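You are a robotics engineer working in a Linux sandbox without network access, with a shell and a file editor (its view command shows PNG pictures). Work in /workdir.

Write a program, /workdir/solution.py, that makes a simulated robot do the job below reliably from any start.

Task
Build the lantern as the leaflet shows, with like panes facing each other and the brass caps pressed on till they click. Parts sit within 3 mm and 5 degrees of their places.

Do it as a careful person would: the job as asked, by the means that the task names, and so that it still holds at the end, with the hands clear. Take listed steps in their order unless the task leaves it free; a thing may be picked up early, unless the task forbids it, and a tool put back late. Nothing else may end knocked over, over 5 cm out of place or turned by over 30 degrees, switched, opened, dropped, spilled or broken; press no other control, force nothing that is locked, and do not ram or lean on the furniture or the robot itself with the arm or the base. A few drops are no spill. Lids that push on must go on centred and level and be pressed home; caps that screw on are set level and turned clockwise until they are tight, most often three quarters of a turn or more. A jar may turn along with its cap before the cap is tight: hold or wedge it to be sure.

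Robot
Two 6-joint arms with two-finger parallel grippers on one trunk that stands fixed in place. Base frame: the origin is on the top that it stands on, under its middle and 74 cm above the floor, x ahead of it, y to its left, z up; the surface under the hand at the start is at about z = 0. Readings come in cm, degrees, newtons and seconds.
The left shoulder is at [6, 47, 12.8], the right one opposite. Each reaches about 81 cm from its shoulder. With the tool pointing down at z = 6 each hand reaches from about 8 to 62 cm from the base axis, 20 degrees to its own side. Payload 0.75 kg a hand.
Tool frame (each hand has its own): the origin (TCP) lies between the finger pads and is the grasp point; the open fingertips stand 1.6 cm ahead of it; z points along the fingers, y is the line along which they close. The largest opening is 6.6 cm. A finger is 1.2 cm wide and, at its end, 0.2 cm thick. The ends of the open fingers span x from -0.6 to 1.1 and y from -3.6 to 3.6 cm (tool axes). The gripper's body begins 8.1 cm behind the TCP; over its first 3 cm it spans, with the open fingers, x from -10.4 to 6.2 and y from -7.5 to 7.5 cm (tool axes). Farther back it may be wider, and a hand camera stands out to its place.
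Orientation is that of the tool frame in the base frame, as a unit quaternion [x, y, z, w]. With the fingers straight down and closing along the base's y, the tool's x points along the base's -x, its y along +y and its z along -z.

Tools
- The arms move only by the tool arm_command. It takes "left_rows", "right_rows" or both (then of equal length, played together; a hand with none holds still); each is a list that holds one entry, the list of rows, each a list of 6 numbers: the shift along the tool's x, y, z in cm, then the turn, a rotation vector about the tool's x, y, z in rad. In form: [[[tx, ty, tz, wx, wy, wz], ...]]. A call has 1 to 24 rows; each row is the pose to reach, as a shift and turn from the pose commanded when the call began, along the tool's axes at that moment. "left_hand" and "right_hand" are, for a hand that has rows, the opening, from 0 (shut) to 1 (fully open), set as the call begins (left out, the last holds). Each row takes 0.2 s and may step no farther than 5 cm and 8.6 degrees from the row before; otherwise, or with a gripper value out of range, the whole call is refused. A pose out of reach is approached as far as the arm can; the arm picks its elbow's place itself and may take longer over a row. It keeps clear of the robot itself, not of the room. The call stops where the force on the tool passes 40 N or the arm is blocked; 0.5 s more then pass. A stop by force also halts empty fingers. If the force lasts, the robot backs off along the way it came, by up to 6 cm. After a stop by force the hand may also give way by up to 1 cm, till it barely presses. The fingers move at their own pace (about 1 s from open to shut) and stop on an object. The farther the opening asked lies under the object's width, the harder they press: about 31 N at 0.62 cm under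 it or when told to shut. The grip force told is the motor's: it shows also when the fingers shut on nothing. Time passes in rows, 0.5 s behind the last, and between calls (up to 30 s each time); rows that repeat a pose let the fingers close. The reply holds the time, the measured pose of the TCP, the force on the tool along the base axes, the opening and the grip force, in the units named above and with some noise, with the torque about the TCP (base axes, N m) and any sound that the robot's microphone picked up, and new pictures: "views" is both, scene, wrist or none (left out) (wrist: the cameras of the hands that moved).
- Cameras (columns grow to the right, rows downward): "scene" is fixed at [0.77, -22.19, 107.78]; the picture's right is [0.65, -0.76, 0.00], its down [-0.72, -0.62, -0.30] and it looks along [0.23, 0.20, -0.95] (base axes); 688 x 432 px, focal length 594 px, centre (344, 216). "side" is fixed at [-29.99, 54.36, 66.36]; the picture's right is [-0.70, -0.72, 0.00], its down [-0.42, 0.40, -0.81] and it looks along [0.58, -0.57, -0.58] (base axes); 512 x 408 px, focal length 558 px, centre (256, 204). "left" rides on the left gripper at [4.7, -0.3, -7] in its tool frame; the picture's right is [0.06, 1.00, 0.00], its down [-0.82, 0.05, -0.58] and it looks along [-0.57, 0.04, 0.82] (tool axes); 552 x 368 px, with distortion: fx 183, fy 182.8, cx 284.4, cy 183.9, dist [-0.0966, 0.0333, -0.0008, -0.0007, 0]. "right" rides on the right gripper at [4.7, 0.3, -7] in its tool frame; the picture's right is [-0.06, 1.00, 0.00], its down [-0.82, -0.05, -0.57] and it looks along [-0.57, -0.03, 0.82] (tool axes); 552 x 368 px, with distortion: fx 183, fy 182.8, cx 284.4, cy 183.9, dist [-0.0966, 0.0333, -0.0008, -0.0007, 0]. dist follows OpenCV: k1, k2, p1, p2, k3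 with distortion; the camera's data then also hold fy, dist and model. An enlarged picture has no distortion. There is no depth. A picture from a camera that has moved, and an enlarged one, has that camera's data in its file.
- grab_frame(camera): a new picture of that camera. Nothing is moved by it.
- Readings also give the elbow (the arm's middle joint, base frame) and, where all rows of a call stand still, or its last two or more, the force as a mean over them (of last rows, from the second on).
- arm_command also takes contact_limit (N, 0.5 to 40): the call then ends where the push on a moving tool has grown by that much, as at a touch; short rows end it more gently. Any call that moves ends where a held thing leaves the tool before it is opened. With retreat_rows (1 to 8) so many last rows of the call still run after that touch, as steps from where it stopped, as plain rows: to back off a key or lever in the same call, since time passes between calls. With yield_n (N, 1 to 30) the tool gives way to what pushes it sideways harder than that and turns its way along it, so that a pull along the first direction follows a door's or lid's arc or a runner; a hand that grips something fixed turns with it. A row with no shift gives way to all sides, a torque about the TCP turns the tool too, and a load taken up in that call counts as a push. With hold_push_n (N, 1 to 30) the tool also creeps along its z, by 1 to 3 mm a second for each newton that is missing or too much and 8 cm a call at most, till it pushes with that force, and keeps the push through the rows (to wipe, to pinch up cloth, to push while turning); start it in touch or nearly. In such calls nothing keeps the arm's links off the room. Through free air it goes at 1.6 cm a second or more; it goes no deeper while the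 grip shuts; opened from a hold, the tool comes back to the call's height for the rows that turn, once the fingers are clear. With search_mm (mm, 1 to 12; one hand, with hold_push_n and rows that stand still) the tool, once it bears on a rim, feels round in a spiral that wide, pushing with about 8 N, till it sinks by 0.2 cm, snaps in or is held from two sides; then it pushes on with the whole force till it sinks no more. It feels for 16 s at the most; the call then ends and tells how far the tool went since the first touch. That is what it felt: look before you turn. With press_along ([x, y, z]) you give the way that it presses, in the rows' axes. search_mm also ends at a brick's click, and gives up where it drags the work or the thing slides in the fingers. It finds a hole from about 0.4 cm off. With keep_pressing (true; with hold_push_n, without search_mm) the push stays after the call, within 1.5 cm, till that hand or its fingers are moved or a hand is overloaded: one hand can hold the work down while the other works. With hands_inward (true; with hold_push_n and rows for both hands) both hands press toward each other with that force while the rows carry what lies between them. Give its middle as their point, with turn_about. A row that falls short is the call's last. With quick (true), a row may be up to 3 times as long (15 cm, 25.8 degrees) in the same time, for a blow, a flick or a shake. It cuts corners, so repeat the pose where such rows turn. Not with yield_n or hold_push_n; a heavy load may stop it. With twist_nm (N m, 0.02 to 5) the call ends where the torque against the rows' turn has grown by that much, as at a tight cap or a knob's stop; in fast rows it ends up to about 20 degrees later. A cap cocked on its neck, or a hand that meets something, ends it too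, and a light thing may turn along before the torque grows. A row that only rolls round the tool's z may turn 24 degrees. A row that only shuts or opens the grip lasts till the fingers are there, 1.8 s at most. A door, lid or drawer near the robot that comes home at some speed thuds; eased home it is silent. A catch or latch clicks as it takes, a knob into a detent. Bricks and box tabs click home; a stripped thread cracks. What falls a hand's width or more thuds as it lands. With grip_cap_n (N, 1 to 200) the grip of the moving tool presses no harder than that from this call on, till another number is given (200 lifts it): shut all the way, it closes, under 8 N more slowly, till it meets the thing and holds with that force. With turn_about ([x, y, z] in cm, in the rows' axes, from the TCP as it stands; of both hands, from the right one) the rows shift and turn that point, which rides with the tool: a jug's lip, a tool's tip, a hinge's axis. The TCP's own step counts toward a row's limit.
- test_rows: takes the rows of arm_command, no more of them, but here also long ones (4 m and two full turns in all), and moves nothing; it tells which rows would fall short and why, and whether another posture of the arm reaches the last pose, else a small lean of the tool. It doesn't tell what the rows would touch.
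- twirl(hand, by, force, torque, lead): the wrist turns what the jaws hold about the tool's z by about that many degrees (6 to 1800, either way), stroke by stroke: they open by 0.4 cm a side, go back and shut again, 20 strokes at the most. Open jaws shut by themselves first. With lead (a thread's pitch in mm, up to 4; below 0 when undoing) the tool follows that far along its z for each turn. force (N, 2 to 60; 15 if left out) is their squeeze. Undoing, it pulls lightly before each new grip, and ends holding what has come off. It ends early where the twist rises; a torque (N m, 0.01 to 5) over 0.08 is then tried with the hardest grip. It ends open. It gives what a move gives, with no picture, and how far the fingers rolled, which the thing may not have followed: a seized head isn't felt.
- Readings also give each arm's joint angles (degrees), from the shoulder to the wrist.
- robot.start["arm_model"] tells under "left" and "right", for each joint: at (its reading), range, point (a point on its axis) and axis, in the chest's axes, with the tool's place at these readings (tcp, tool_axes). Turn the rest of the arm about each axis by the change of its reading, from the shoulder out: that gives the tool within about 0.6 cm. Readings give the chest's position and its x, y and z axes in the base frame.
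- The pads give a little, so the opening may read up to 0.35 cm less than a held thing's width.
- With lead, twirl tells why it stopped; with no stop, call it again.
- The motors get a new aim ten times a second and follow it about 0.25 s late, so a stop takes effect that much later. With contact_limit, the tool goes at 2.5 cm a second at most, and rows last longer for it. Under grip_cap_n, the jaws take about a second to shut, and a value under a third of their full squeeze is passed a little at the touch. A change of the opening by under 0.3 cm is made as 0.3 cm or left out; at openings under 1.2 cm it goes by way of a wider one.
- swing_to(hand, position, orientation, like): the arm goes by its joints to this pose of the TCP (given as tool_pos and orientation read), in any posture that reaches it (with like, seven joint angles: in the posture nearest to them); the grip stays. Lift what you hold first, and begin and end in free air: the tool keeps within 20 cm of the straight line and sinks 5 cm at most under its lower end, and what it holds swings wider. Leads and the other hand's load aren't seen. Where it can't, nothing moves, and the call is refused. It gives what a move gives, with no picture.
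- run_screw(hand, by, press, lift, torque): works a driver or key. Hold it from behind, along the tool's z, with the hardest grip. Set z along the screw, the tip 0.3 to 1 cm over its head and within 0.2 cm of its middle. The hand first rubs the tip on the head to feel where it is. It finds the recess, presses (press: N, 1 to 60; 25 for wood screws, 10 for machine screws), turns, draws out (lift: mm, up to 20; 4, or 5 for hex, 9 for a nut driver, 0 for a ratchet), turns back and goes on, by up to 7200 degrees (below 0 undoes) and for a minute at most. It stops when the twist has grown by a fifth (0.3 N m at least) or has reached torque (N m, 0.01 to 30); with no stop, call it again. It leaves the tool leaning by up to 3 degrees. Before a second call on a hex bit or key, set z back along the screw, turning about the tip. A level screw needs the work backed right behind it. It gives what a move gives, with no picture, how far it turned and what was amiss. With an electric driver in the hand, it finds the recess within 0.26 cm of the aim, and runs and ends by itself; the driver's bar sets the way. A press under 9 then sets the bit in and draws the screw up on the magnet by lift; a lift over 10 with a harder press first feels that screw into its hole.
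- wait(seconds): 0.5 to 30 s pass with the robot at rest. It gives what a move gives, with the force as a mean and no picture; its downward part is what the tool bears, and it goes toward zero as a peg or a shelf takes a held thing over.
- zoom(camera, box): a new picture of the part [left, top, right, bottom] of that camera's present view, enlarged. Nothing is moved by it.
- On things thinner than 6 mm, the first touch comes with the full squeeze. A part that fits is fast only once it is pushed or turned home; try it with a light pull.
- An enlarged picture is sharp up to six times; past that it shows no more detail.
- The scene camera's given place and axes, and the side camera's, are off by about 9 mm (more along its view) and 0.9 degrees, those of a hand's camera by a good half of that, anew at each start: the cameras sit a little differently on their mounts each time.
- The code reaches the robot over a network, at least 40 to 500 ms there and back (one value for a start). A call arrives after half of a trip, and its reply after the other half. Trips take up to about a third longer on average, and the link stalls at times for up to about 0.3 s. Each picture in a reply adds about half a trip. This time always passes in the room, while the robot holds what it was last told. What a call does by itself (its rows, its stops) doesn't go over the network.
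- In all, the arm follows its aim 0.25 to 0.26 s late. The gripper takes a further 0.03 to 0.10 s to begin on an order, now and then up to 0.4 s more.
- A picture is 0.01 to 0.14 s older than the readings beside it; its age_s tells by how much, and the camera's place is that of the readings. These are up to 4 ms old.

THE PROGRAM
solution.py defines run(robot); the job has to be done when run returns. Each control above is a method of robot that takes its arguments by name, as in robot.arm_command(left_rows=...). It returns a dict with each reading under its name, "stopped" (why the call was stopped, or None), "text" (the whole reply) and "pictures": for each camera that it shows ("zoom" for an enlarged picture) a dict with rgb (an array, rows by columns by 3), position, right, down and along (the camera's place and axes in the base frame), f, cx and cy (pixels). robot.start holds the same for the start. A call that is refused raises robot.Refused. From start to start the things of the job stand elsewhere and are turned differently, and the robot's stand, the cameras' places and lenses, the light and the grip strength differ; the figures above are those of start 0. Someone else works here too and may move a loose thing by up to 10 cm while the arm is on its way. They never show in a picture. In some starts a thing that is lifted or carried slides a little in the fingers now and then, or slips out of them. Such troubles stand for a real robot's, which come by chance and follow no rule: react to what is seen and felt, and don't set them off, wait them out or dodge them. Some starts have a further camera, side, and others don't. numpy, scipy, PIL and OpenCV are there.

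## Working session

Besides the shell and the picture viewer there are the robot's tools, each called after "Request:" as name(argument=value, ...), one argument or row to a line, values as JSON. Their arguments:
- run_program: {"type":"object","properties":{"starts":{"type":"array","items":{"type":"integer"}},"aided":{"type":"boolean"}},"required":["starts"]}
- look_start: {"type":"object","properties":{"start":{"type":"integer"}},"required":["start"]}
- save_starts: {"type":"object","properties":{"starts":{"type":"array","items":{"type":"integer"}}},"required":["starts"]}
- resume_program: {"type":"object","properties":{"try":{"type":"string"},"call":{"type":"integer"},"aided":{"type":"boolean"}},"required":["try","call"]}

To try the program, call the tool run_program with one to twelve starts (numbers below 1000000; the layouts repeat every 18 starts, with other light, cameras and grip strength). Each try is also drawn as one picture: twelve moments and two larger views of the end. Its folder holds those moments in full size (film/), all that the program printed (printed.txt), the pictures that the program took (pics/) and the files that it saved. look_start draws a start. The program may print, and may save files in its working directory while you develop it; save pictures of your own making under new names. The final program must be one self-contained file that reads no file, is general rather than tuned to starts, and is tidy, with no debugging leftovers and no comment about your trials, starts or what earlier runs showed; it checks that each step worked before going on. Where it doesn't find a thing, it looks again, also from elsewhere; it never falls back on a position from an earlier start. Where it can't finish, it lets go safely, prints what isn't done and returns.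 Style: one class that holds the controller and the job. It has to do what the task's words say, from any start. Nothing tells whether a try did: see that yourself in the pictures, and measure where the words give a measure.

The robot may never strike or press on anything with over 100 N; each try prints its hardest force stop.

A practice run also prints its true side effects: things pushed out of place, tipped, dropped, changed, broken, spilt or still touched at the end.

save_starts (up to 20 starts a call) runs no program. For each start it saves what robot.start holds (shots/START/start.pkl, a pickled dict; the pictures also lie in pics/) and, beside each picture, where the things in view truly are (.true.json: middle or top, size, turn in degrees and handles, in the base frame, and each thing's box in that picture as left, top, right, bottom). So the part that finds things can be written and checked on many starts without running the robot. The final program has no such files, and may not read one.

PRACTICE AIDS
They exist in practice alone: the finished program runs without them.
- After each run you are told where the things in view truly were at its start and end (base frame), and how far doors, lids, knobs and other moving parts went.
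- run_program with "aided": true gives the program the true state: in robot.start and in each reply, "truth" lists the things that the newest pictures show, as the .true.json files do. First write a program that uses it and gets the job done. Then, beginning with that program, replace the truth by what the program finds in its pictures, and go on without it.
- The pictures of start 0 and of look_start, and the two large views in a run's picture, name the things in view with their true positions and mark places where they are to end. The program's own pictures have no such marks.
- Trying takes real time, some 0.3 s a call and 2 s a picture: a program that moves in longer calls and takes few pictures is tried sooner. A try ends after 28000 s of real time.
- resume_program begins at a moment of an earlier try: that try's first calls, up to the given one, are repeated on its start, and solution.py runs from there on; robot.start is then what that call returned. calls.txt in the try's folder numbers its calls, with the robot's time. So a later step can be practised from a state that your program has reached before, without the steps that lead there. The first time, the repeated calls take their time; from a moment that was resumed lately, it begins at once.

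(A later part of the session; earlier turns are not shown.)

```bash
cd /workdir; ls runs; cat runs/003*/printed.txt | cut -c1-170 | head -120
```

```text
002_start3
003_start0
/workdir/runs/003_start0 True
go right t=0.9 cmd [ 31.02 -17.22  28.  ] err [-0.1  -0.09  0.  ] rot [ 0.11 -0.11  0.11] F [-6.9, -8.0, -8.0] w 6.59 
go right t=2.9 cmd [ 26. -38.  28.] err [ 0.11  0.55 -0.32] rot [0.34 0.   0.  ] F [5.7, 4.8, 4.3] w 6.59 
go left t=4.0 cmd [33.25 12.21 26.  ] err [-0.07  0.06 -0.12] rot [0.   0.11 0.  ] F [-8.1, 11.9, -8.8] w 6.59 
go left t=5.6 cmd [28.5 -3.  26. ] err [1.83 5.74 0.5 ] rot [-0.46 -0.46  0.  ] F [-1.8, 5.0, -1.2] w 6.59 
clock: 5.6
left_tool_pos: [30.33, 2.74, 26.5]
left_orientation: [0.0, 1.0, -0.004, 0.004]
left_wrist_force: [-1.8, 5.0, -1.2]
left_torque: [-0.25, -0.07, -0.06]
left_width: 6.59
left_grip_force: 0.1
left_joint angles: [61.2, 44.0, 0.0, 13.3, -0.1, 122.3, 61.1]
left_elbow: [18.08, 25.0, 30.29]
left hand out of reach, approached as far as the arm can: row 3 (row 3: the arm is stretched; short by 2.0 cm and 0.0 degrees)
right_tool_pos: [26.03, -37.6, 27.62]
right_orientation: [0.001, 1.0, 0.003, -0.001]
right_wrist_force: [7.0, 4.2, 3.0]
right_torque: [0.04, -0.26, -0.02]
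right_width: 6.59
right_grip_force: 0.2
right_joint angles: [24.9, -25.3, 0.0, 105.4, 0.3, 99.8, 25.0]
right_elbow: [-0.71, -50.1, 42.5]
left joints allow a turn about the tool's z of: [230.0, -110.0]
chest position: [-0.02, -0.02, 12.79]
chest axes: [[1.0, 0.0, 0.0], [0.0, 1.0, 0.0], [0.0, 0.0, 1.0]]
go left t=7.2 cmd [28.5 -3.  20. ] err [ 1.92  5.56 -1.05] rot [ 1.6   0.69 -0.11] F [10.7, -21.0, 7.0] w 6.59 
0.94 times; it has an f, cx and cy of its own
go left t=10.1 cmd [23.5 -3.  14. ] err [ 1.91  5.56 -1.04] rot [1.49 0.34 0.  ] F [8.2, -17.0, 2.4] w 6.59 
go left t=12.0 cmd [23.5  2.  14. ] err [ 1.72  5.37 -0.75] rot [1.26 0.34 0.  ] F [7.2, -14.1, 1.9] w 6.59 
go left t=14.2 cmd [23.5 -8.  14. ] err [1.58 5.89 0.11] rot [ 0.11 -0.23  0.  ] F [-7.5, 19.9, -7.2] w 6.59 
go left t=16.9 cmd [28.5 -3.  14. ] err [ 1.7   5.46 -1.19] rot [ 1.53  0.51 -0.44] F [8.0, -15.5, 2.0] w 6.59 
go left t=19.6 cmd [28.5 -3.  14. ] err [ 1.7   5.5  -1.16] rot [ 1.46  0.49 -0.49] F [8.6, -14.9, 2.5] w 6.59 
go left t=23.5 cmd [28.5 -3.  14. ] err [ 1.69  5.6  -1.3 ] rot [1.38 0.46 0.  ] F [6.4, -13.1, 1.1] w 6.59 
go left t=26.2 cmd [28.5 -3.  14. ] err [ 1.7   5.62 -1.26] rot [ 1.37  0.3  -0.03] F [6.9, -12.6, 0.8] w 6.59 
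go left t=28.9 cmd [28.5 -3.  14. ] err [ 1.7   5.61 -1.26] rot [1.22 0.41 0.32] F [8.0, -14.1, 2.3] w 6.59 
go left t=32.8 cmd [24.5 -3.  16. ] err [ 2.    5.64 -1.26] rot [1.38 0.23 0.  ] F [5.9, -11.9, -0.6] w 6.59 
go left t=35.1 cmd [22.5 -3.  14. ] err [ 1.89  5.61 -1.07] rot [ 1.19  0.04 -0.09] F [4.8, -16.2, 1.4] w 6.59 
go left t=38.0 cmd [26.5 -3.  14. ] err [1.67 5.68 0.2 ] rot [-0.02 -0.66 -0.11] F [-12.6, 16.8, -5.4] w 6.59 
go left t=40.3 cmd [24.5  1.  14. ] err [ 2.07  5.53 -0.79] rot [1.1  0.27 0.17] F [7.9, -11.5, 1.4] w 6.59 
go left t=43.1 cmd [24.5 -7.  14. ] err [1.97 6.72 0.43] rot [-7.75 -0.58 -0.01] F [-1.7, 3.1, 1.4] w 6.59 
go left t=45.5 cmd [28.5 -3.  20. ] err [ 1.63  7.47 -2.11] rot [-5.04  0.34  0.11] F [0.7, -3.7, -3.1] w 6.59 
step0 left t=47.0 cmd [28.55 -3.   20.  ] err [ 1.63  7.48 -1.98] rot [-5.04  0.34  0.11] F [5.5, -8.7, 0.2] w 6.59 
step0 left t=48.1 cmd [28.6 -3.  20. ] err [ 1.59  7.49 -1.94] rot [-5.16  0.34  0.11] F [5.4, -9.7, -0.8] w 6.59 
step0 left t=49.1 cmd [28.65 -3.   20.  ] err [ 1.56  7.5  -1.89] rot [-5.16  0.34  0.11] F [2.1, -3.3, -1.4] w 6.59 
step0 left t=50.1 cmd [28.7 -3.  20. ] err [ 1.54  7.51 -1.85] rot [-5.27  0.34  0.11] F [-1.2, 0.7, -5.7] w 6.59 
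step0 left t=51.1 cmd [28.75 -3.   20.  ] err [ 1.59  7.56 -1.82] rot [-5.39  0.23  0.11] F [0.0, -0.5, -3.4] w 6.59 
step0 left t=52.1 cmd [28.8 -3.  20. ] err [ 1.58  7.57 -1.78] rot [-5.39  0.23  0.11] F [-0.8, 2.0, -5.8] w 6.59 
step0 left t=53.2 cmd [28.75 -3.   20.  ] err [ 1.62  7.56 -1.71] rot [-5.5   0.23  0.11] F [-1.8, 1.8, -4.9] w 6.59 
step0 left t=54.2 cmd [28.7 -3.  20. ] err [ 1.68  7.55 -1.67] rot [-5.5   0.11  0.23] F [1.3, -3.6, -3.3] w 6.59 
step0 left t=55.2 cmd [28.65 -3.   20.  ] err [ 1.77  7.54 -1.66] rot [-5.62  0.11  0.23] F [5.0, -10.0, 0.6] w 6.59 
step0 left t=56.3 cmd [28.6 -3.  20. ] err [ 1.81  7.54 -1.64] rot [-5.62  0.11  0.23] F [4.7, -8.0, 0.0] w 6.59 
step0 left t=57.3 cmd [28.55 -3.   20.  ] err [ 1.85  7.55 -1.62] rot [-5.62  0.11  0.23] F [8.6, -12.7, 3.1] w 6.59 
step0 left t=58.3 cmd [28.5 -3.  20. ] err [ 1.89  7.56 -1.62] rot [-5.62  0.11  0.11] F [7.6, -12.9, 2.3] w 6.59 
step0 left t=59.3 cmd [28.45 -3.   20.  ] err [ 1.93  7.56 -1.61] rot [-5.62  0.11  0.11] F [7.8, -12.4, 1.9] w 6.59 
step0 left t=60.4 cmd [28.4 -3.  20. ] err [ 1.95  7.59 -1.61] rot [-5.62  0.11  0.11] F [6.5, -11.4, 2.0] w 6.59 
step0 left t=61.5 cmd [28.35 -3.   20.  ] err [ 1.96  7.57 -1.59] rot [-5.62  0.11  0.23] F [3.8, -4.2, -2.4] w 6.59 
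step0 left t=62.5 cmd [28.3 -3.  20. ] err [ 1.93  7.53 -1.6 ] rot [-5.62  0.11  0.23] F [7.7, -10.9, 2.2] w 6.59 
step0 left t=63.5 cmd [28.5 -3.  20. ] err [ 1.72  7.54 -1.58] rot [-5.62  0.11  0.11] F [3.9, -6.4, -1.6] w 6.59 
step0 left t=64.5 cmd [28.7 -3.  20. ] err [ 1.61  7.6  -1.54] rot [-5.73  0.11  0.11] F [-0.1, -1.7, -3.6] w 6.59 
step0 left t=65.5 cmd [28.9 -3.  20. ] err [ 1.56  7.67 -1.5 ] rot [-5.73  0.11  0.11] F [-2.2, 4.2, -6.6] w 6.59 
step1 left t=66.6 cmd [28.9  -2.95 20.  ] err [ 1.59  7.62 -1.46] rot [-5.73  0.    0.23] F [-2.5, 3.3, -5.7] w 6.59 
step1 left t=67.6 cmd [28.9 -2.9 20. ] err [ 1.62  7.57 -1.41] rot [-5.84  0.    0.23] F [-0.3, 0.2, -3.1] w 6.59 
step1 left t=68.7 cmd [28.9  -2.85 20.  ] err [ 1.63  7.52 -1.38] rot [-5.84  0.    0.23] F [-0.1, -1.2, -2.9] w 6.59 
step1 left t=69.7 cmd [28.9 -2.8 20. ] err [ 1.62  7.47 -1.37] rot [-5.84  0.    0.23] F [6.2, -10.3, 3.2] w 6.59 
step1 left t=70.7 cmd [28.9  -2.75 20.  ] err [ 1.62  7.43 -1.37] rot [-5.84  0.    0.11] F [6.1, -11.2, 2.5] w 6.59 
step1 left t=71.7 cmd [28.9 -2.7 20. ] err [ 1.56  7.48 -1.57] rot [-5.62  0.11  0.11] F [8.2, -14.8, 4.4] w 6.59 
step1 left t=72.8 cmd [28.9  -2.75 20.  ] err [ 1.56  7.54 -1.56] rot [-5.62  0.11  0.11] F [5.8, -10.7, 1.9] w 6.59 
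step1 left t=73.8 cmd [28.9 -2.8 20. ] err [ 1.57  7.6  -1.56] rot [-5.73  0.11  0.23] F [6.0, -10.1, 0.9] w 6.59 
step1 left t=74.9 cmd [28.9  -2.85 20.  ] err [ 1.57  7.66 -1.54] rot [-5.73  0.11  0.23] F [3.1, -5.2, 0.7] w 6.59 
step1 left t=75.9 cmd [28.9 -2.9 20. ] err [ 1.6  7.7 -1.5] rot [-5.73  0.11  0.23] F [-2.2, 2.0, -3.9] w 6.59 
step1 left t=77.0 cmd [28.9  -2.95 20.  ] err [ 1.63  7.67 -1.34] rot [-5.84 -0.11  0.23] F [-5.7, 8.3, -7.0] w 6.59 
step1 left t=78.0 cmd [28.9 -3.  20. ] err [ 1.64  7.71 -1.3 ] rot [-5.96 -0.11  0.23] F [-4.6, 6.7, -6.4] w 6.59 
step1 left t=79.0 cmd [28.9  -3.05 20.  ] err [ 1.64  7.76 -1.24] rot [-5.96 -0.11  0.23] F [-4.4, 6.4, -5.9] w 6.59 
step1 left t=80.0 cmd [28.9 -3.1 20. ] err [ 1.68  7.71 -1.03] rot [-6.19 -0.23  0.11] F [-6.5, 10.9, -7.0] w 6.59 
step1 left t=81.0 cmd [28.9  -3.15 20.  ] err [ 1.7   7.72 -0.88] rot [-6.42 -0.34  0.11] F [-6.0, 9.2, -7.1] w 6.59 
step1 left t=82.1 cmd [28.9 -3.2 20. ] err [ 1.71  7.76 -0.85] rot [-6.42 -0.34  0.11] F [-5.2, 9.2, -6.7] w 6.59 
step1 left t=83.1 cmd [28.9 -3.  20. ] err [ 1.7   7.56 -0.84] rot [-6.42 -0.34  0.11] F [6.1, -10.4, 5.2] w 6.59 
step1 left t=84.1 cmd [28.9 -2.8 20. ] err [ 1.66  7.45 -1.  ] rot [-6.19 -0.23  0.11] F [6.3, -11.4, 5.7] w 6.59 
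step1 left t=85.2 cmd [28.9 -2.6 20. ] err [ 1.65  7.39 -1.27] rot [-5.84  0.    0.11] F [7.5, -14.2, 5.3] w 6.59 
step2 left t=86.2 cmd [28.9  -2.6  20.05] err [ 1.66  7.41 -1.33] rot [-5.84  0.    0.11] F [6.1, -12.2, 3.8] w 6.59 
step2 left t=87.2 cmd [28.9 -2.6 20.1] err [ 1.66  7.43 -1.38] rot [-5.84  0.    0.11] F [0.7, -2.9, -1.6] w 6.59 
step2 left t=88.2 cmd [28.9  -2.6  20.15] err [ 1.67  7.43 -1.41] rot [-5.84  0.    0.11] F [2.5, -5.0, -0.6] w 6.59 
step2 left t=89.3 cmd [28.9 -2.6 20.2] err [ 1.67  7.44 -1.44] rot [-5.84  0.    0.11] F [2.9, -4.6, -1.7] w 6.59 
step2 left t=90.3 cmd [28.9  -2.6  20.25] err [ 1.67  7.45 -1.5 ] rot [-5.84  0.    0.23] F [6.0, -10.8, 2.1] w 6.59 
step2 left t=91.3 cmd [28.9 -2.6 20.3] err [ 1.67  7.47 -1.55] rot [-5.84  0.    0.23] F [6.2, -10.6, 1.9] w 6.59 
step2 left t=92.3 cmd [28.9  -2.6  20.25] err [ 1.67  7.48 -1.49] rot [-5.84  0.    0.23] F [5.8, -10.9, 0.9] w 6.59 
step2 left t=93.3 cmd [28.9 -2.6 20.2] err [ 1.67  7.5  -1.44] rot [-5.84  0.    0.23] F [5.2, -8.6, 1.7] w 6.59 
step2 left t=94.4 cmd [28.9  -2.6  20.15] err [ 1.67  7.5  -1.35] rot [-5.84  0.    0.11] F [4.6, -8.9, 1.2] w 6.59 
step2 left t=95.4 cmd [28.9 -2.6 20.1] err [ 1.68  7.51 -1.3 ] rot [-5.84  0.    0.11] F [8.0, -12.9, 4.2] w 6.59 
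step2 left t=96.5 cmd [28.9  -2.6  20.05] err [ 1.68  7.53 -1.25] rot [-5.84  0.    0.11] F [6.2, -11.7, 4.5] w 6.59 
step2 left t=97.5 cmd [28.9 -2.6 20. ] err [ 1.65  7.55 -1.32] rot [-5.84  0.    0.11] F [6.8, -13.4, 5.4] w 6.59 
step2 left t=98.5 cmd [28.9  -2.6  19.95] err [ 1.66  7.56 -1.27] rot [-5.84  0.    0.11] F [3.0, -6.5, 1.1] w 6.59 
step2 left t=99.5 cmd [28.9 -2.6 19.9] err [ 1.67  7.56 -1.21] rot [-5.84  0.    0.11] F [4.3, -9.2, 4.1] w 6.59 
step2 left t=100.6 cmd [28.9  -2.6  19.85] err [ 1.67  7.57 -1.16] rot [-5.84  0.    0.11] F [4.8, -8.2, 2.1] w 6.59 
step2 left t=101.7 cmd [28.9 -2.6 19.8] err [ 1.7   7.54 -1.11] rot [-5.96 -0.11  0.11] F [5.8, -10.4, 5.5] w 6.59 
step2 left t=102.7 cmd [28.9 -2.6 20. ] err [ 1.7   7.54 -1.31] rot [-6.07 -0.11  0.11] F [0.1, 0.5, -3.3] w 6.59 
step2 left t=103.7 cmd [28.9 -2.6 20.2] err [ 1.69  7.57 -1.49] rot [-5.96 -0.11  0.11] F [2.0, -1.0, -2.3] w 6.59 
step2 left t=104.7 cmd [28.9 -2.6 20.4] err [ 1.66  7.61 -1.62] rot [-5.84  0.11  0.11] F [-3.7, 7.3, -7.2] w 6.59 
go left t=106.2 cmd [28.9 -2.6 28. ] err [ 1.49  8.59 -0.94] rot [-6.54 -0.34 -0.11] F [-8.1, 12.5, -11.0] w 6.59 
go left t=109.2 cmd [26. 38. 28.] err [ 1.9   8.19 -5.74] rot [-7.34  0.   -0.23] F [8.9, 0.5, 3.3] w 6.59 
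go right t=110.2 cmd [ 26. -38.  26.] err [ 0.01  0.28 -0.11] rot [ 0.46  0.   -0.11] F [3.7, 2.9, 5.2] w 6.59 
go right t=112.8 cmd [28.5 -3.  26. ] err [ 0.65 -0.52  0.15] rot [ 0.   -0.23  0.  ] F [-8.2, -15.8, -9.4] w 6.59 
go right t=114.3 cmd [28.5 -3.  20. ] err [ 0.55  0.09 -1.34] rot [-1.6   0.57 -0.11] F [10.1, 18.8, 6.1] w 6.59 
0.94 times; it has an f, cx and cy of its own
go right t=117.1 cmd [23.5 -3.  14. ] err [ 0.21  0.13 -1.27] rot [-1.6   0.34  0.  ] F [7.0, 17.0, 1.6] w 6.59 
go right t=119.0 cmd [23.5  2.  14. ] err [0.01 0.05 0.17] rot [-0.11 -0.34  0.  ] F [-4.7, -18.8, -4.8] w 6.59 
go right t=121.1 cmd [23.5 -8.  14. ] err [-0.07  0.4  -0.93] rot [-1.38  0.34 -0.11] F [4.9, 14.2, 2.0] w 6.59 
go right t=123.8 cmd [28.5 -3.  14. ] err [-0.4  -0.08  0.19] rot [-0.08 -0.41 -0.18] F [-6.8, -14.8, -3.4] w 6.59 
go right t=126.6 cmd [28.5 -3.  14. ] err [-0.13 -0.07  0.2 ] rot [-0.   -0.16 -0.16] F [-6.5, -14.0, -4.3] w 6.59 
go right t=130.5 cmd [28.5 -3.  14. ] err [-0.05  0.01  0.18] rot [ 0.11 -0.46  0.23] F [-0.2, 0.1, 2.2] w 6.59 
go right t=133.2 cmd [28.5 -3.  14. ] err [-0.08 -0.08  0.13] rot [-0.13 -0.32  0.33] F [-1.8, -2.6, 1.2] w 6.59 
go right t=135.9 cmd [28.5 -3.  14. ] err [-0.07 -0.06  0.12] rot [-0.08 -0.24  0.16] F [-2.8, -5.2, 0.0] w 6.59 
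go right t=139.9 cmd [24.5 -3.  16. ] err [ 0.19  0.21 -1.26] rot [-1.38  0.23 -0.46] F [6.8, 15.7, 0.5] w 6.59 
go right t=142.2 cmd [22.5 -3.  14. ] err [ 0.05 -0.01 -1.08] rot [-1.59  0.04 -0.24] F [2.0, 14.6, 1.0] w 6.59 
go right t=145.1 cmd [26.5 -3.  14. ] err [-0.15 -0.1   0.31] rot [ 0.07 -0.55 -0.25] F [-10.0, -14.1, -4.8] w 6.59 
go right t=147.2 cmd [24.5  1.  14. ] err [ 0.42 -1.15  0.16] rot [ 6.45  4.59 -1.02] F [-2.1, -7.5, -0.2] w 6.59 
go right t=150.2 cmd [24.5 -7.  14. ] err [ 0.25 -1.12 -1.61] rot [ 5.41  5.29 -1.06] F [7.9, 10.3, 0.4] w 6.59 
go right t=152.6 cmd [28.5 -3.  20. ] err [ 0.61 -2.07 -0.74] rot [ 6.65  4.7  -1.26] F [-8.1, -13.8, -6.2] w 6.59 
step0 right t=154.1 cmd [28.55 -3.   20.  ] err [ 0.58 -2.02 -0.67] rot [ 6.54  4.7  -1.15] F [-8.1, -13.2, -6.0] w 6.59 
```

```bash
cd /workdir; python3 -c "
import pickle,cv2,numpy as np
L=pickle.load(open('runs/003_start0/log.pkl','rb'))
Z=[e for e in L if e['tag'] in('cal',)]
print(len(Z)); print(Z[0]['text']); print({k:v for k,v in Z[0]['pictures']['zoom'].items() if k!='rgb'}); print(Z[0].keys())
G=[e for e in L if e['tag'] in('grab','zoom')]
for g in G: print(g['text'], g.keys())
ims=[e['pictures']['zoom']['rgb'][:,:,::-1] for e in Z]
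g=[list(e['pictures'].values())[0]['rgb'][:,:,::-1] for e in G]
sel=[g[2],g[3],ims[15],ims[16],ims[19],ims[20],ims[25],ims[26],ims[1]]
print([i.shape for i in sel])
sel=[cv2.resize(i,(552,368)) for i in sel]
cv2.imwrite('v/a.png',np.vstack([np.hstack(sel[i:i+3]) for i in (0,3,6)]))
"
```

```text
30
1.40 times; it has an f, cx and cy of its own
{'position': array([25.84,  2.09, 26.04]), 'right': array([-0.0567,  0.998 ,  0.0282]), 'down': array([0.8234, 0.0308, 0.5666]), 'along': array([ 0.5647,  0.0552, -0.8234]), 'f': 255.3, 'cx': 275.8, 'cy': 277.3, 'age_s': 0.042}
dict_keys(['stopped', 'text', '1.40 times; it has an f, cx and cy of its own', 'tag', 'cmd', 'pictures', 'read', 'cam', 'box'])
taken dict_keys(['stopped', 'text', 'taken', 'tag', 'cmd', 'pictures', 'read', 'cam'])
0.94 times; it has an f, cx and cy of its own dict_keys(['stopped', 'text', '0.94 times; it has an f, cx and cy of its own', 'tag', 'cmd', 'pictures', 'read', 'cam', 'box'])
taken dict_keys(['stopped', 'text', 'taken', 'tag', 'cmd', 'pictures', 'read', 'cam'])
0.94 times; it has an f, cx and cy of its own dict_keys(['stopped', 'text', '0.94 times; it has an f, cx and cy of its own', 'tag', 'cmd', 'pictures', 'read', 'cam', 'box'])
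[(368, 552, 3), (372, 552, 3), (372, 552, 3), (372, 552, 3), (372, 552, 3), (372, 552, 3), (372, 552, 3), (372, 552, 3), (372, 552, 3)]
```

View /workdir/v/a.png

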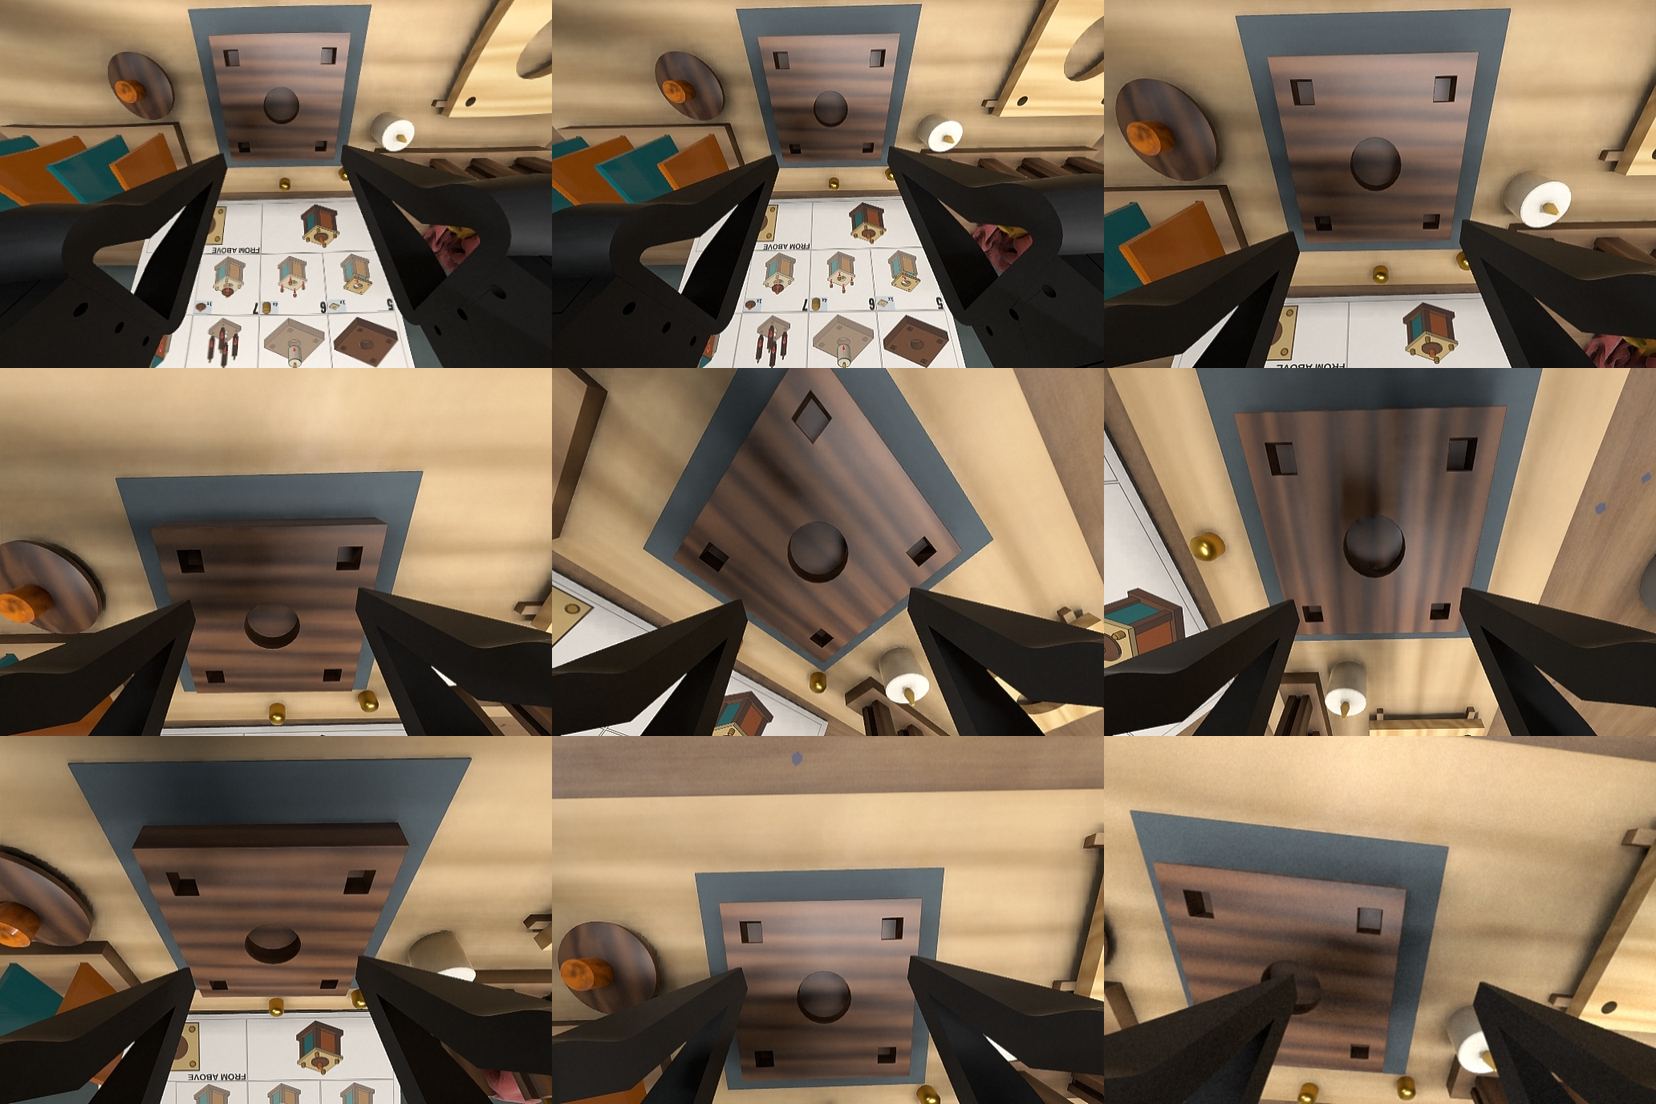

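```bash
cd /workdir; cat > geo0.py <<'E'
import numpy as np, cv2, json, pickle
from scipy.spatial.transform import Rotation as Rot
from scipy.optimize import least_squares
def load(run,n):
    j=json.load(open(f'{run}/pics/{n:03d}_zoom.json')); j['rgb']=cv2.imread(f'{run}/pics/{n:03d}_zoom.png'); return j
def ray(j,uv,x):
    R=np.array([j['right'],j['down'],j['along']]); R=R@Rot.from_rotvec(x[3:]).as_matrix().T
    d=np.array([(uv[0]-j['cx'])/j['f'],(uv[1]-j['cy'])/j['f'],1])@R
    return np.array(j['position'])+x[:3],d
def proj(j,P,x):
    R=np.array([j['right'],j['down'],j['along']]); R=R@Rot.from_rotvec(x[3:]).as_matrix().T
    c=(np.array(P)-np.array(j['position'])-x[:3])@R.T
    return c[...,:2]/c[...,2:]*j['f']+[j['cx'],j['cy']]
def onz(j,uv,x,z):
    o,d=ray(j,uv,x); return o+d*(z-o[2])/d[2]
def onx(j,uv,x,X):
    o,d=ray(j,uv,x); return o+d*(X-o[0])/d[0]
run='runs/002_start3'
posts,base,panes,top,lid,leaf=[load(run,n) for n in (6,7,8,9,10,1)]
obs=[(base,(831-688,95),(40.5,-1,4.2)),(base,(1110-688,43),(40.5,-15,4.2)),(base,(1190-688,298),(26.5,-15,4.2)),(base,(897-688,356),(26.5,-1,4.2)),
(top,(821-688,524-432),(34.8,26.8,3.7)),(top,(1156-688,460-432),(34.8,13.2,3.7)),(top,(1222-688,775-432),(21.2,13.2,3.7)),(top,(872-688,846-432),(21.2,26.8,3.7)),
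(posts,(50,149),(42,28,16)),(posts,(231,115),(42,21.5,16)),(posts,(408,81),(42,15,16)),(posts,(587,48),(42,8.5,16)),
(panes,(133,544-432),(45.35,-24.5,11.8)),(panes,(198,715-432),(36.65,-24.5,11.8)),(panes,(410,494-432),(45.35,-36.9,11.8)),(panes,(481,662-432),(36.65,-36.9,11.8)),(panes,(621,636-432),(36.65,-43.1,11.8))]
f=lambda x:np.concatenate([proj(j,P,x)-uv for j,uv,P in obs]+[x[:3]/1,x[3:]/0.015])
s=least_squares(f,np.zeros(6)); x=s.x
if __name__=='__main__':
    print(x[:3],np.degrees(x[3:]),np.round(s.fun,1))
    def rect(j,z,c,half,name,sc=50):
        g=np.arange(-half,half,1/sc)
        X,Y=np.meshgrid(c[0]-g,c[1]-g,indexing='ij')
        uv=proj(j,np.stack([X,Y,np.full_like(X,z)],-1),x).astype(np.float32)
        im=cv2.remap(j['rgb'],uv[...,0],uv[...,1],cv2.INTER_CUBIC)
        return im
    for nm,j,z,pts in [('sock',base,4.2,[(861-688,113),(892-688,107),(899-688,134),(868-688,140),(1118-688,257),(1150-688,252),(1157-688,279),(1126-688,286),(964-688,196),(1051-688,196)]),
      ('mat',base,1.6,[(768-688,85),(1135-688,16),(1247-688,358)]),
      ('rack',posts,3.2,[(33,274),(654,157),(673,244),(46,363),(82,334),(138,323),(573,240),(627,230)]),
      ('prack',panes,3.0,[(35,640-432),(108,848-432),(604,752-432),(146,818-432),(161,815-432)]),
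      ('top',top,3.7,[(871-688,556-432),(1120-688,507-432),(1167-688,741-432),(910-688,793-432),(857-688,556-432),(885-688,556-432),(939-688,650-432),(1095-688,645-432)]),
      ('board',lid,1.4,[(655,1029-864),(583,0),(0,1163-864)]),
      ('leaf',leaf,0,[(792-688,1285-864),(1285-688,1225-864)])]:
        print(nm,[list(np.round(onz(j,p,x,z)[:2]-[33.5,-8],2).tolist()) for p in pts])
    print('post top front', onx(posts,(34,202),x,40.9),onx(posts,(90,192),x,40.9),onx(posts,(82,334),x,40.9),onx(posts,(570,93),x,40.9),onx(posts,(623,83),x,40.9),onx(posts,(627,230),x,40.9))
    print('leaf top', [ (z,onz(leaf,(741-688,917-864),x,z)) for z in (20,25,30,35)])
E
python3 geo0.py
```

```text
[-1.63381115  0.04473161  1.24473601] [ 0.11069749 -0.34420887 -0.0551927 ] [-0.4  0.9 -1.3  0.2  0.6  1.3  2.5  1.2 -0.  -0.6  0.5 -1.4 -0.1 -0.5
 -1.6 -0.3  0.  -0.8 -0.4 -0.1  1.5  1.  -0.5  1.4  0.6 -0.8 -0.6  0.7
 -0.6 -1.5  0.1  0.   0.  -0.5 -1.6  0.   1.2  0.1 -0.4 -0.1]
sock [[5.78, 5.77], [5.78, 4.23], [4.28, 4.25], [4.28, 5.78], [-4.2, -4.28], [-4.26, -5.83], [-5.67, -5.76], [-5.72, -4.24], [0.41, 2.01], [-0.46, -2.04]]
mat [[9.58, 9.48], [9.57, -9.48], [-9.47, -9.5]]
rack [[10.52, 38.81], [10.54, 13.73], [6.54, 13.79], [6.54, 38.78], [7.5, 37.25], [7.51, 35.03], [7.54, 17.64], [7.53, 15.45]]
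prack [[13.01, -14.07], [2.05, -14.11], [2.07, -37.23], [3.14, -16.2], [3.14, -16.9]]
top [[-0.51, 33.05], [-0.48, 23.01], [-10.54, 23.01], [-10.55, 33.01], [-0.39, 33.59], [-0.63, 32.51], [-5.0, 31.03], [-6.07, 25.03]]
board [[-14.37, -39.88], [-5.86, -39.94], [-14.36, -8.99]]
leaf [[20.46, 21.4], [17.57, -20.27]]
post top front [40.9        29.0239169  14.33058185] [40.9        27.00375145 14.30311496] [40.9        29.22481576  3.38847304] [40.9         9.35792252 15.02340264] [40.9         7.39438522 15.03679447] [40.9         7.47241576  3.45968231]
leaf top [(20, array([75.08098084, 12.13739875, 20.        ])), (25, array([70.25883874, 12.38785513, 25.        ])), (30, array([65.43669663, 12.63831152, 30.        ])), (35, array([60.61455452, 12.88876791, 35.        ]))]
```

```bash
cd /workdir; cat > vis0.py <<'E'
import numpy as np, cv2
from scipy.spatial.transform import Rotation as Rot
def pose(R=None,p=(0,0,0)):
    T=np.eye(4); T[:3,3]=p
    if R is not None: T[:3,:3]=R
    return T
def inv(T):
    return pose(T[:3,:3].T,-T[:3,:3].T@T[:3,3])
def move(T,P): return P@T[:3,:3].T+T[:3,3]
def twist(x,about):
    R=Rot.from_rotvec(x[3:]).as_matrix()
    return pose(R,about-R@about+x[:3])
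def seg(a,b,ds=0.25,trim=0.08):
    a,b=np.array(a,float),np.array(b,float); L=np.linalg.norm(b-a); t=(b-a)/L
    n=max(2,int(L/ds)); s=np.linspace(min(trim+ds/2,L*.3),L-min(trim+ds/2,L*.3),n)
    return np.hstack([a+s[:,None]*t,np.tile(t,(n,1))])
def rect(c,hx,hy,z,ds=0.25):
    P=[(c[0]+i*hx,c[1]+j*hy,z) for i,j in((-1,-1),(1,-1),(1,1),(-1,1))]
    return np.vstack([seg(P[k],P[(k+1)%4],ds) for k in range(4)])
def circ(c,r,z,ds=0.25):
    a=np.linspace(0,2*np.pi,max(12,int(2*np.pi*r/ds)),endpoint=False)
    return np.c_[c[0]+r*np.cos(a),c[1]+r*np.sin(a),z+0*a,-np.sin(a),np.cos(a),0*a]
class View:
    def __init__(s,p):
        s.rgb=p['rgb']; s.f=p['f']; s.c=np.array([p['cx'],p['cy']])
        R=np.array([p['right'],p['down'],p['along']]).T
        u,_,vt=np.linalg.svd(R)
        s.T=pose(u@vt,p['position'])
        s.h,s.w=s.rgb.shape[:2]
        s.img=cv2.GaussianBlur(np.sqrt(s.rgb.astype(np.float32)+4),(0,0),0.7)
        s._maps=None
    def proj(s,Pc): return Pc[...,:2]/np.maximum(Pc[...,2:],1e-3)*s.f+s.c
    def maps(s):
        if s._maps is None:
            g=cv2.GaussianBlur(s.img,(0,0),0.6)
            gx=cv2.Sobel(g,-1,1,0,scale=1/8); gy=cv2.Sobel(g,-1,0,1,scale=1/8)
            M=[]
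            for k in range(8):
                a=k*np.pi/8; n=np.array([np.cos(a),np.sin(a)])
                d=gx*np.float32(n[0])+gy*np.float32(n[1]); t=-gx*np.float32(n[1])+gy*np.float32(n[0])
                m=np.maximum(np.sqrt((d*d).mean(2))-1.5*np.sqrt((t*t).mean(2)),0)
                m=np.maximum(m-cv2.GaussianBlur(m,(0,0),3),0)
                M.append(m/(m+0.15))
            s._maps=np.array(M)
        return s._maps
def samples(v,E,Tco):
    P=move(Tco,E[:,:3]); D=E[:,3:6]@Tco[:3,:3].T
    uv=v.proj(P); t=v.proj(P+0.01*D)-uv; t/=np.linalg.norm(t,axis=1,keepdims=True)+1e-12
    return P,uv,t,np.c_[-t[:,1],t[:,0]]
def jac(v,P,about):
    z=P[:,2]; A=np.zeros((len(P),2,3)); A[:,0,0]=A[:,1,1]=v.f/z; A[:,0,2]=-v.f*P[:,0]/z**2; A[:,1,2]=-v.f*P[:,1]/z**2
    r=P-about
    return np.concatenate([A,np.cross(r[:,None,:],A)],2)
def profile(v,uv,t,n,R):
    k=np.arange(-R-1,R+2); a=np.array([-2,-1,0,1,2.])
    G=(uv[:,None,None,:]+k[None,:,None,None]*n[:,None,None,:]+a[None,None,:,None]*t[:,None,None,:]).astype(np.float32)
    G=G.reshape(len(uv),-1,2)-0.5
    I=cv2.remap(v.img,G[...,0],G[...,1],cv2.INTER_LINEAR,borderMode=cv2.BORDER_REPLICATE).reshape(len(uv),len(k),len(a),3).mean(2)
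    d=(I[:,2:]-I[:,:-2])/2
    return np.sqrt((d*d).mean(2))
def peaks(g,sig):
    R=(g.shape[1]-1)//2
    l,m,r=g[:,:-2],g[:,1:-1],g[:,2:]
    ok=(m>l)&(m>=r)&(m>0.06)
    off=np.arange(-R+1,R)+0.5*(l-r)/np.minimum(l-2*m+r,-1e-6)
    st=m/(m+0.2)
    w=ok*st*np.exp(-0.5*(np.clip(off,-99,99)/sig)**2)
    i=w.argmax(1); j=np.arange(len(g))
    return off[j,i],(ok*st)[j,i]
def refine(v,E,Tco,sigs=(6,4,3,2,1.5,1,1),prior=None,about=None):
    for sig in sigs:
        P,uv,t,n=samples(v,E,Tco)
        ok=(P[:,2]>1)&(uv[:,0]>3)&(uv[:,0]<v.w-3)&(uv[:,1]>3)&(uv[:,1]<v.h-3)
        P,uv,t,n=P[ok],uv[ok],t[ok],n[ok]
        ab=P.mean(0)
        d,st=peaks(profile(v,uv,t,n,int(2*sig+2)),sig)
        J=np.einsum('ni,nij->nj',n,jac(v,P,ab))
        x=np.zeros(6)
        for it in range(4):
            w=st/(1+((d-J@x)/(0.6*sig))**2)**2
            H=J.T@(J*w[:,None])+np.diag([1,1,1,100,100,100])*.1
            x=np.linalg.solve(H,J.T@(w*np.clip(d,-50,50)))
        Tco=twist(x,ab)@Tco
    r=d-J@x
    return Tco,float(np.mean(st*(abs(r)<1))),dict(ok=ok,r=r,st=st,uv=uv,n=n)
def coarse(v,E,Tco,sp,sr,rng=np.random.default_rng(0)):
    P,uv,t,n=samples(v,E,Tco)
    ok=np.where((P[:,2]>1)&(uv[:,0]>-20)&(uv[:,0]<v.w+20)&(uv[:,1]>-20)&(uv[:,1]<v.h+20))[0]
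    ok=ok[np.linspace(0,len(ok)-1,min(len(ok),250)).astype(int)]
    P,uv,n=P[ok],uv[ok],n[ok]
    o=np.round(np.arctan2(n[:,1],n[:,0])/(np.pi/8)).astype(int)%8
    X=rng.normal(size=(4000,6))*np.r_[[sp]*3,[sr]*3]; sc=np.r_[[sp]*3,[sr]*3]
    for blur,shr in((6,.3),(4,.15),(3,.08),(2,.04),(1,.02)):
        M=np.array([cv2.GaussianBlur(cv2.dilate(m,np.ones((blur+1,blur+1))),(0,0),blur*.7) for m in v.maps()])
        Rm=Rot.from_rotvec(X[:,3:]).as_matrix()
        U=v.proj(np.einsum('kij,nj->kni',Rm,P)+X[:,None,:3]).astype(int)
        ins=(U[...,0]>=0)&(U[...,0]<v.w)&(U[...,1]>=0)&(U[...,1]<v.h)
        S=(M[o,np.clip(U[...,1],0,v.h-1),np.clip(U[...,0],0,v.w-1)]*ins).mean(1)
        top=X[np.argsort(-S)[:40]]
        X=np.vstack([top,np.repeat(top,50,0)+rng.normal(size=(2000,6))*sc*shr])
    return twist(top[0],np.zeros(3))@Tco
def draw(v,E,Tco,im=None,col=(0,255,0),sc=1):
    if im is None: im=cv2.resize(v.rgb[:,:,::-1],None,fx=sc,fy=sc,interpolation=cv2.INTER_CUBIC)
    P,uv,t,n=samples(v,E,Tco)
    for p in uv[P[:,2]>1]*sc:
        if 0<=p[0]<im.shape[1] and 0<=p[1]<im.shape[0]: im[int(p[1]),int(p[0])]=col
    return im
def base_edges(S=0.765,RC=2.08):
    return np.vstack([rect((0,0),7,7,4.2,.4),rect((0,0),9.5,9.5,1.6,.4),circ((0,0),RC,4.2)]+[rect((i,j),S,S,4.2) for i in(-5,5) for j in(-5,5)])
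E
cat > pnp1.py <<'E'
from vis0 import *
import pickle,sys
L=pickle.load(open('runs/003_start0/log.pkl','rb'))
Z=[e for e in L if e['tag']=='cal']
E=base_edges(); B=pose(None,(28.5,-3,0))
ims=[];out=[]
np.set_printoptions(precision=2,suppress=True,linewidth=200)
for e in Z:
    v=View(e['pictures']['zoom']); h=e['cam']
    T0=inv(v.T)@B
    T=coarse(v,E,T0,0.8,0.05)
    T,q,info=refine(v,E,T)
    Tc=B@inv(T)
    D=inv(v.T)@Tc
    tool=pose(Rot.from_quat(e['read'][h+'_orientation']).as_matrix(),e['read'][h+'_tool_pos'])
    Tt=Tc@inv(v.T)@tool
    print(h,'%.2f'%q,np.array(e['read'][h+'_joint angles'])[[0,1,3,4,5,6]],'dp',Tt[:3,3]-tool[:3,3],'dr world',Rot.from_matrix(Tc[:3,:3]@v.T[:3,:3].T).as_rotvec(degrees=True),'tool',Rot.from_matrix(tool[:3,:3].T@Tt[:3,:3]).as_rotvec(degrees=True))
    ims.append(draw(v,E,T,draw(v,E,T0,col=(0,0,255))))
    out.append((h,e['read'],v.T,Tc,q))
pickle.dump(out,open('v/cal1.pkl','wb'))
cv2.imwrite('v/a.png',np.vstack([np.hstack([ims[j] for j in r]) for r in((0,4,10),(15,19,27))]))
E
time python3 pnp1.py
```

```text
left 0.76 [ 61.3  33.8  47.6  -0.1 100.3  61.1] dp [-0.79  0.23 -0.1 ] dr world [-2.54  5.6   0.46] tool [ 2.56  5.6  -0.27]
left 0.63 [66.5 27.8 69.2 -0.2 84.6 66.5] dp [-0.83  0.22 -0.2 ] dr world [-2.18  5.77  2.23] tool [ 2.19  5.83 -2.06]
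left 0.57 [64.2 18.4 83.4 -0.2 79.5 64.2] dp [-0.96  0.1  -0.31] dr world [-2.36  5.45  2.76] tool [ 2.37  5.51 -2.63]
left 0.68 [68.9 36.7 51.8 -0.2 91.6 68.8] dp [-0.7   0.3  -0.17] dr world [-1.74  5.98  1.25] tool [ 1.74  5.98 -1.24]
left 0.77 [ 61.6  32.9  60.9  -0.2  87.7 106.2] dp [-0.4  -0.02 -0.16] dr world [-2.6   6.1   1.87] tool [-2.45  6.22 -1.68]
left 0.76 [ 61.6  32.8  61.   -0.3  87.7 151.1] dp [-0.1   0.1  -0.23] dr world [-2.92  6.2   1.86] tool [-6.22  2.99 -1.68]
left 0.72 [61.5 32.5 61.8 -0.3 87.1 61.5] dp [-0.72  0.16 -0.15] dr world [-2.5   5.74  1.98] tool [ 2.52  5.79 -1.82]
left 0.65 [61.5 32.4 61.9 -0.3 87.1 16.5] dp [-0.86  0.51 -0.17] dr world [-2.89  5.4   1.96] tool [ 5.9   1.79 -1.81]
left 0.65 [ 61.5  32.3  62.   -0.3  87.  -28.2] dp [-0.7   0.8  -0.18] dr world [-3.15  5.33  1.97] tool [ 5.39 -3.13 -1.84]
left 0.67 [65.3 28.1 65.2 -0.4 88.  65.3] dp [-0.85  0.19 -0.19] dr world [-2.19  5.78  1.81] tool [ 2.2   5.82 -1.66]
left 0.60 [ 77.4  22.1  82.  -25.6  73.1  83.9] dp [-0.42  0.85 -1.29] dr world [-0.26  5.98  3.6 ] tool [-1.22  6.05 -3.27]
left 0.67 [ 57.   37.1  53.1  16.4 100.2  58.3] dp [-0.67  0.02  0.7 ] dr world [-3.35  5.46  1.17] tool [3.56 5.46 0.01]
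left 0.65 [ 57.5   8.2 101.6  16.6  51.   49.4] dp [-0.2  -0.18  0.36] dr world [-2.97  4.82  3.52] tool [ 2.98  3.   -5.16]
left 0.65 [ 69.1  57.7  13.4  -7.9 124.6  65.7] dp [-0.38  0.38 -0.38] dr world [-1.63  5.87 -0.32] tool [1.63 5.51 2.03]
left 0.76 [59.2 23.6 66.6  2.9 85.7 59.2] dp [-0.81  0.06  0.02] dr world [-2.79  5.51  1.42] tool [ 2.79  5.37 -1.88]
right 0.79 [62.5 30.9 53.1 -0.1 97.8 62.5] dp [-0.43  0.29  0.76] dr world [ 1.54 -0.52  2.46] tool [-1.51 -0.58 -2.46]
right 0.62 [68.2 25.9 72.7 -0.2 83.1 68.3] dp [-0.39  0.31  0.74] dr world [ 1.55 -0.28  2.37] tool [-1.54 -0.35 -2.37]
right 0.65 [70.4 35.  54.7 -0.3 90.3 70.4] dp [-0.39  0.34  0.69] dr world [ 1.45 -0.31  2.4 ] tool [-1.47 -0.32 -2.39]
right 0.63 [66.3 16.7 86.4 -0.3 78.3 66.4] dp [-0.47  0.25  0.7 ] dr world [ 1.67 -0.56  2.38] tool [-1.65 -0.62 -2.38]
right 0.78 [63.4 27.8 66.8 -0.3 85.4 18.6] dp [-0.36  0.07  0.73] dr world [1.59 0.03 2.44] tool [-1.16 -1.12 -2.43]
right 0.72 [ 63.1  28.1  66.3  -0.2  85.6 -26.8] dp [-0.15 -0.06  0.74] dr world [1.23 0.53 2.42] tool [-0.53 -1.24 -2.41]
right 0.73 [63.1 28.1 66.2 -0.2 85.4 62.8] dp [-0.44  0.28  0.76] dr world [ 1.53 -0.56  2.41] tool [-1.55 -0.56 -2.4 ]
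right 0.78 [ 63.1  28.2  66.2  -0.2  85.5 107.6] dp [-0.32  0.49  0.73] dr world [ 1.04 -0.91  2.4 ] tool [-1.39  0.09 -2.39]
right 0.75 [ 63.1  28.2  66.2  -0.2  85.5 152.8] dp [-0.07  0.54  0.74] dr world [ 0.51 -0.81  2.43] tool [-0.82  0.52 -2.42]
right 0.68 [67.2 26.2 68.4 -0.3 86.8 67.6] dp [-0.46  0.31  0.72] dr world [ 1.52 -0.49  2.4 ] tool [-1.52 -0.54 -2.39]
right 0.75 [ 79.6  20.9  84.  -25.8  73.7  86.5] dp [-0.71  0.32  0.52] dr world [ 0.39 -0.    2.78] tool [-1.52 -0.08 -2.35]
right 0.73 [58.4 33.5 59.2 16.7 97.3 59.2] dp [-0.17  0.27  0.77] dr world [ 2.27 -0.54  1.81] tool [-1.54 -0.53 -2.46]
right 0.69 [ 68.9  56.5  16.7  -2.7 125.7  67.5] dp [-0.35  0.54  0.62] dr world [1.69 0.29 2.38] tool [-1.49 -0.51 -2.48]
right 0.72 [ 54.9   3.9 111.2  29.6  45.4  39.7] dp [-0.23 -0.14  0.75] dr world [ 1.39 -1.89  1.42] tool [-1.28 -0.83 -2.28]
right 0.81 [58.  21.9 66.9  7.5 88.1 59.2] dp [-0.39  0.17  0.8 ] dr world [ 1.74 -0.94  2.21] tool [-1.56 -0.64 -2.44]
real	0m20.525s
user	0m19.422s
sys	0m1.030s
```

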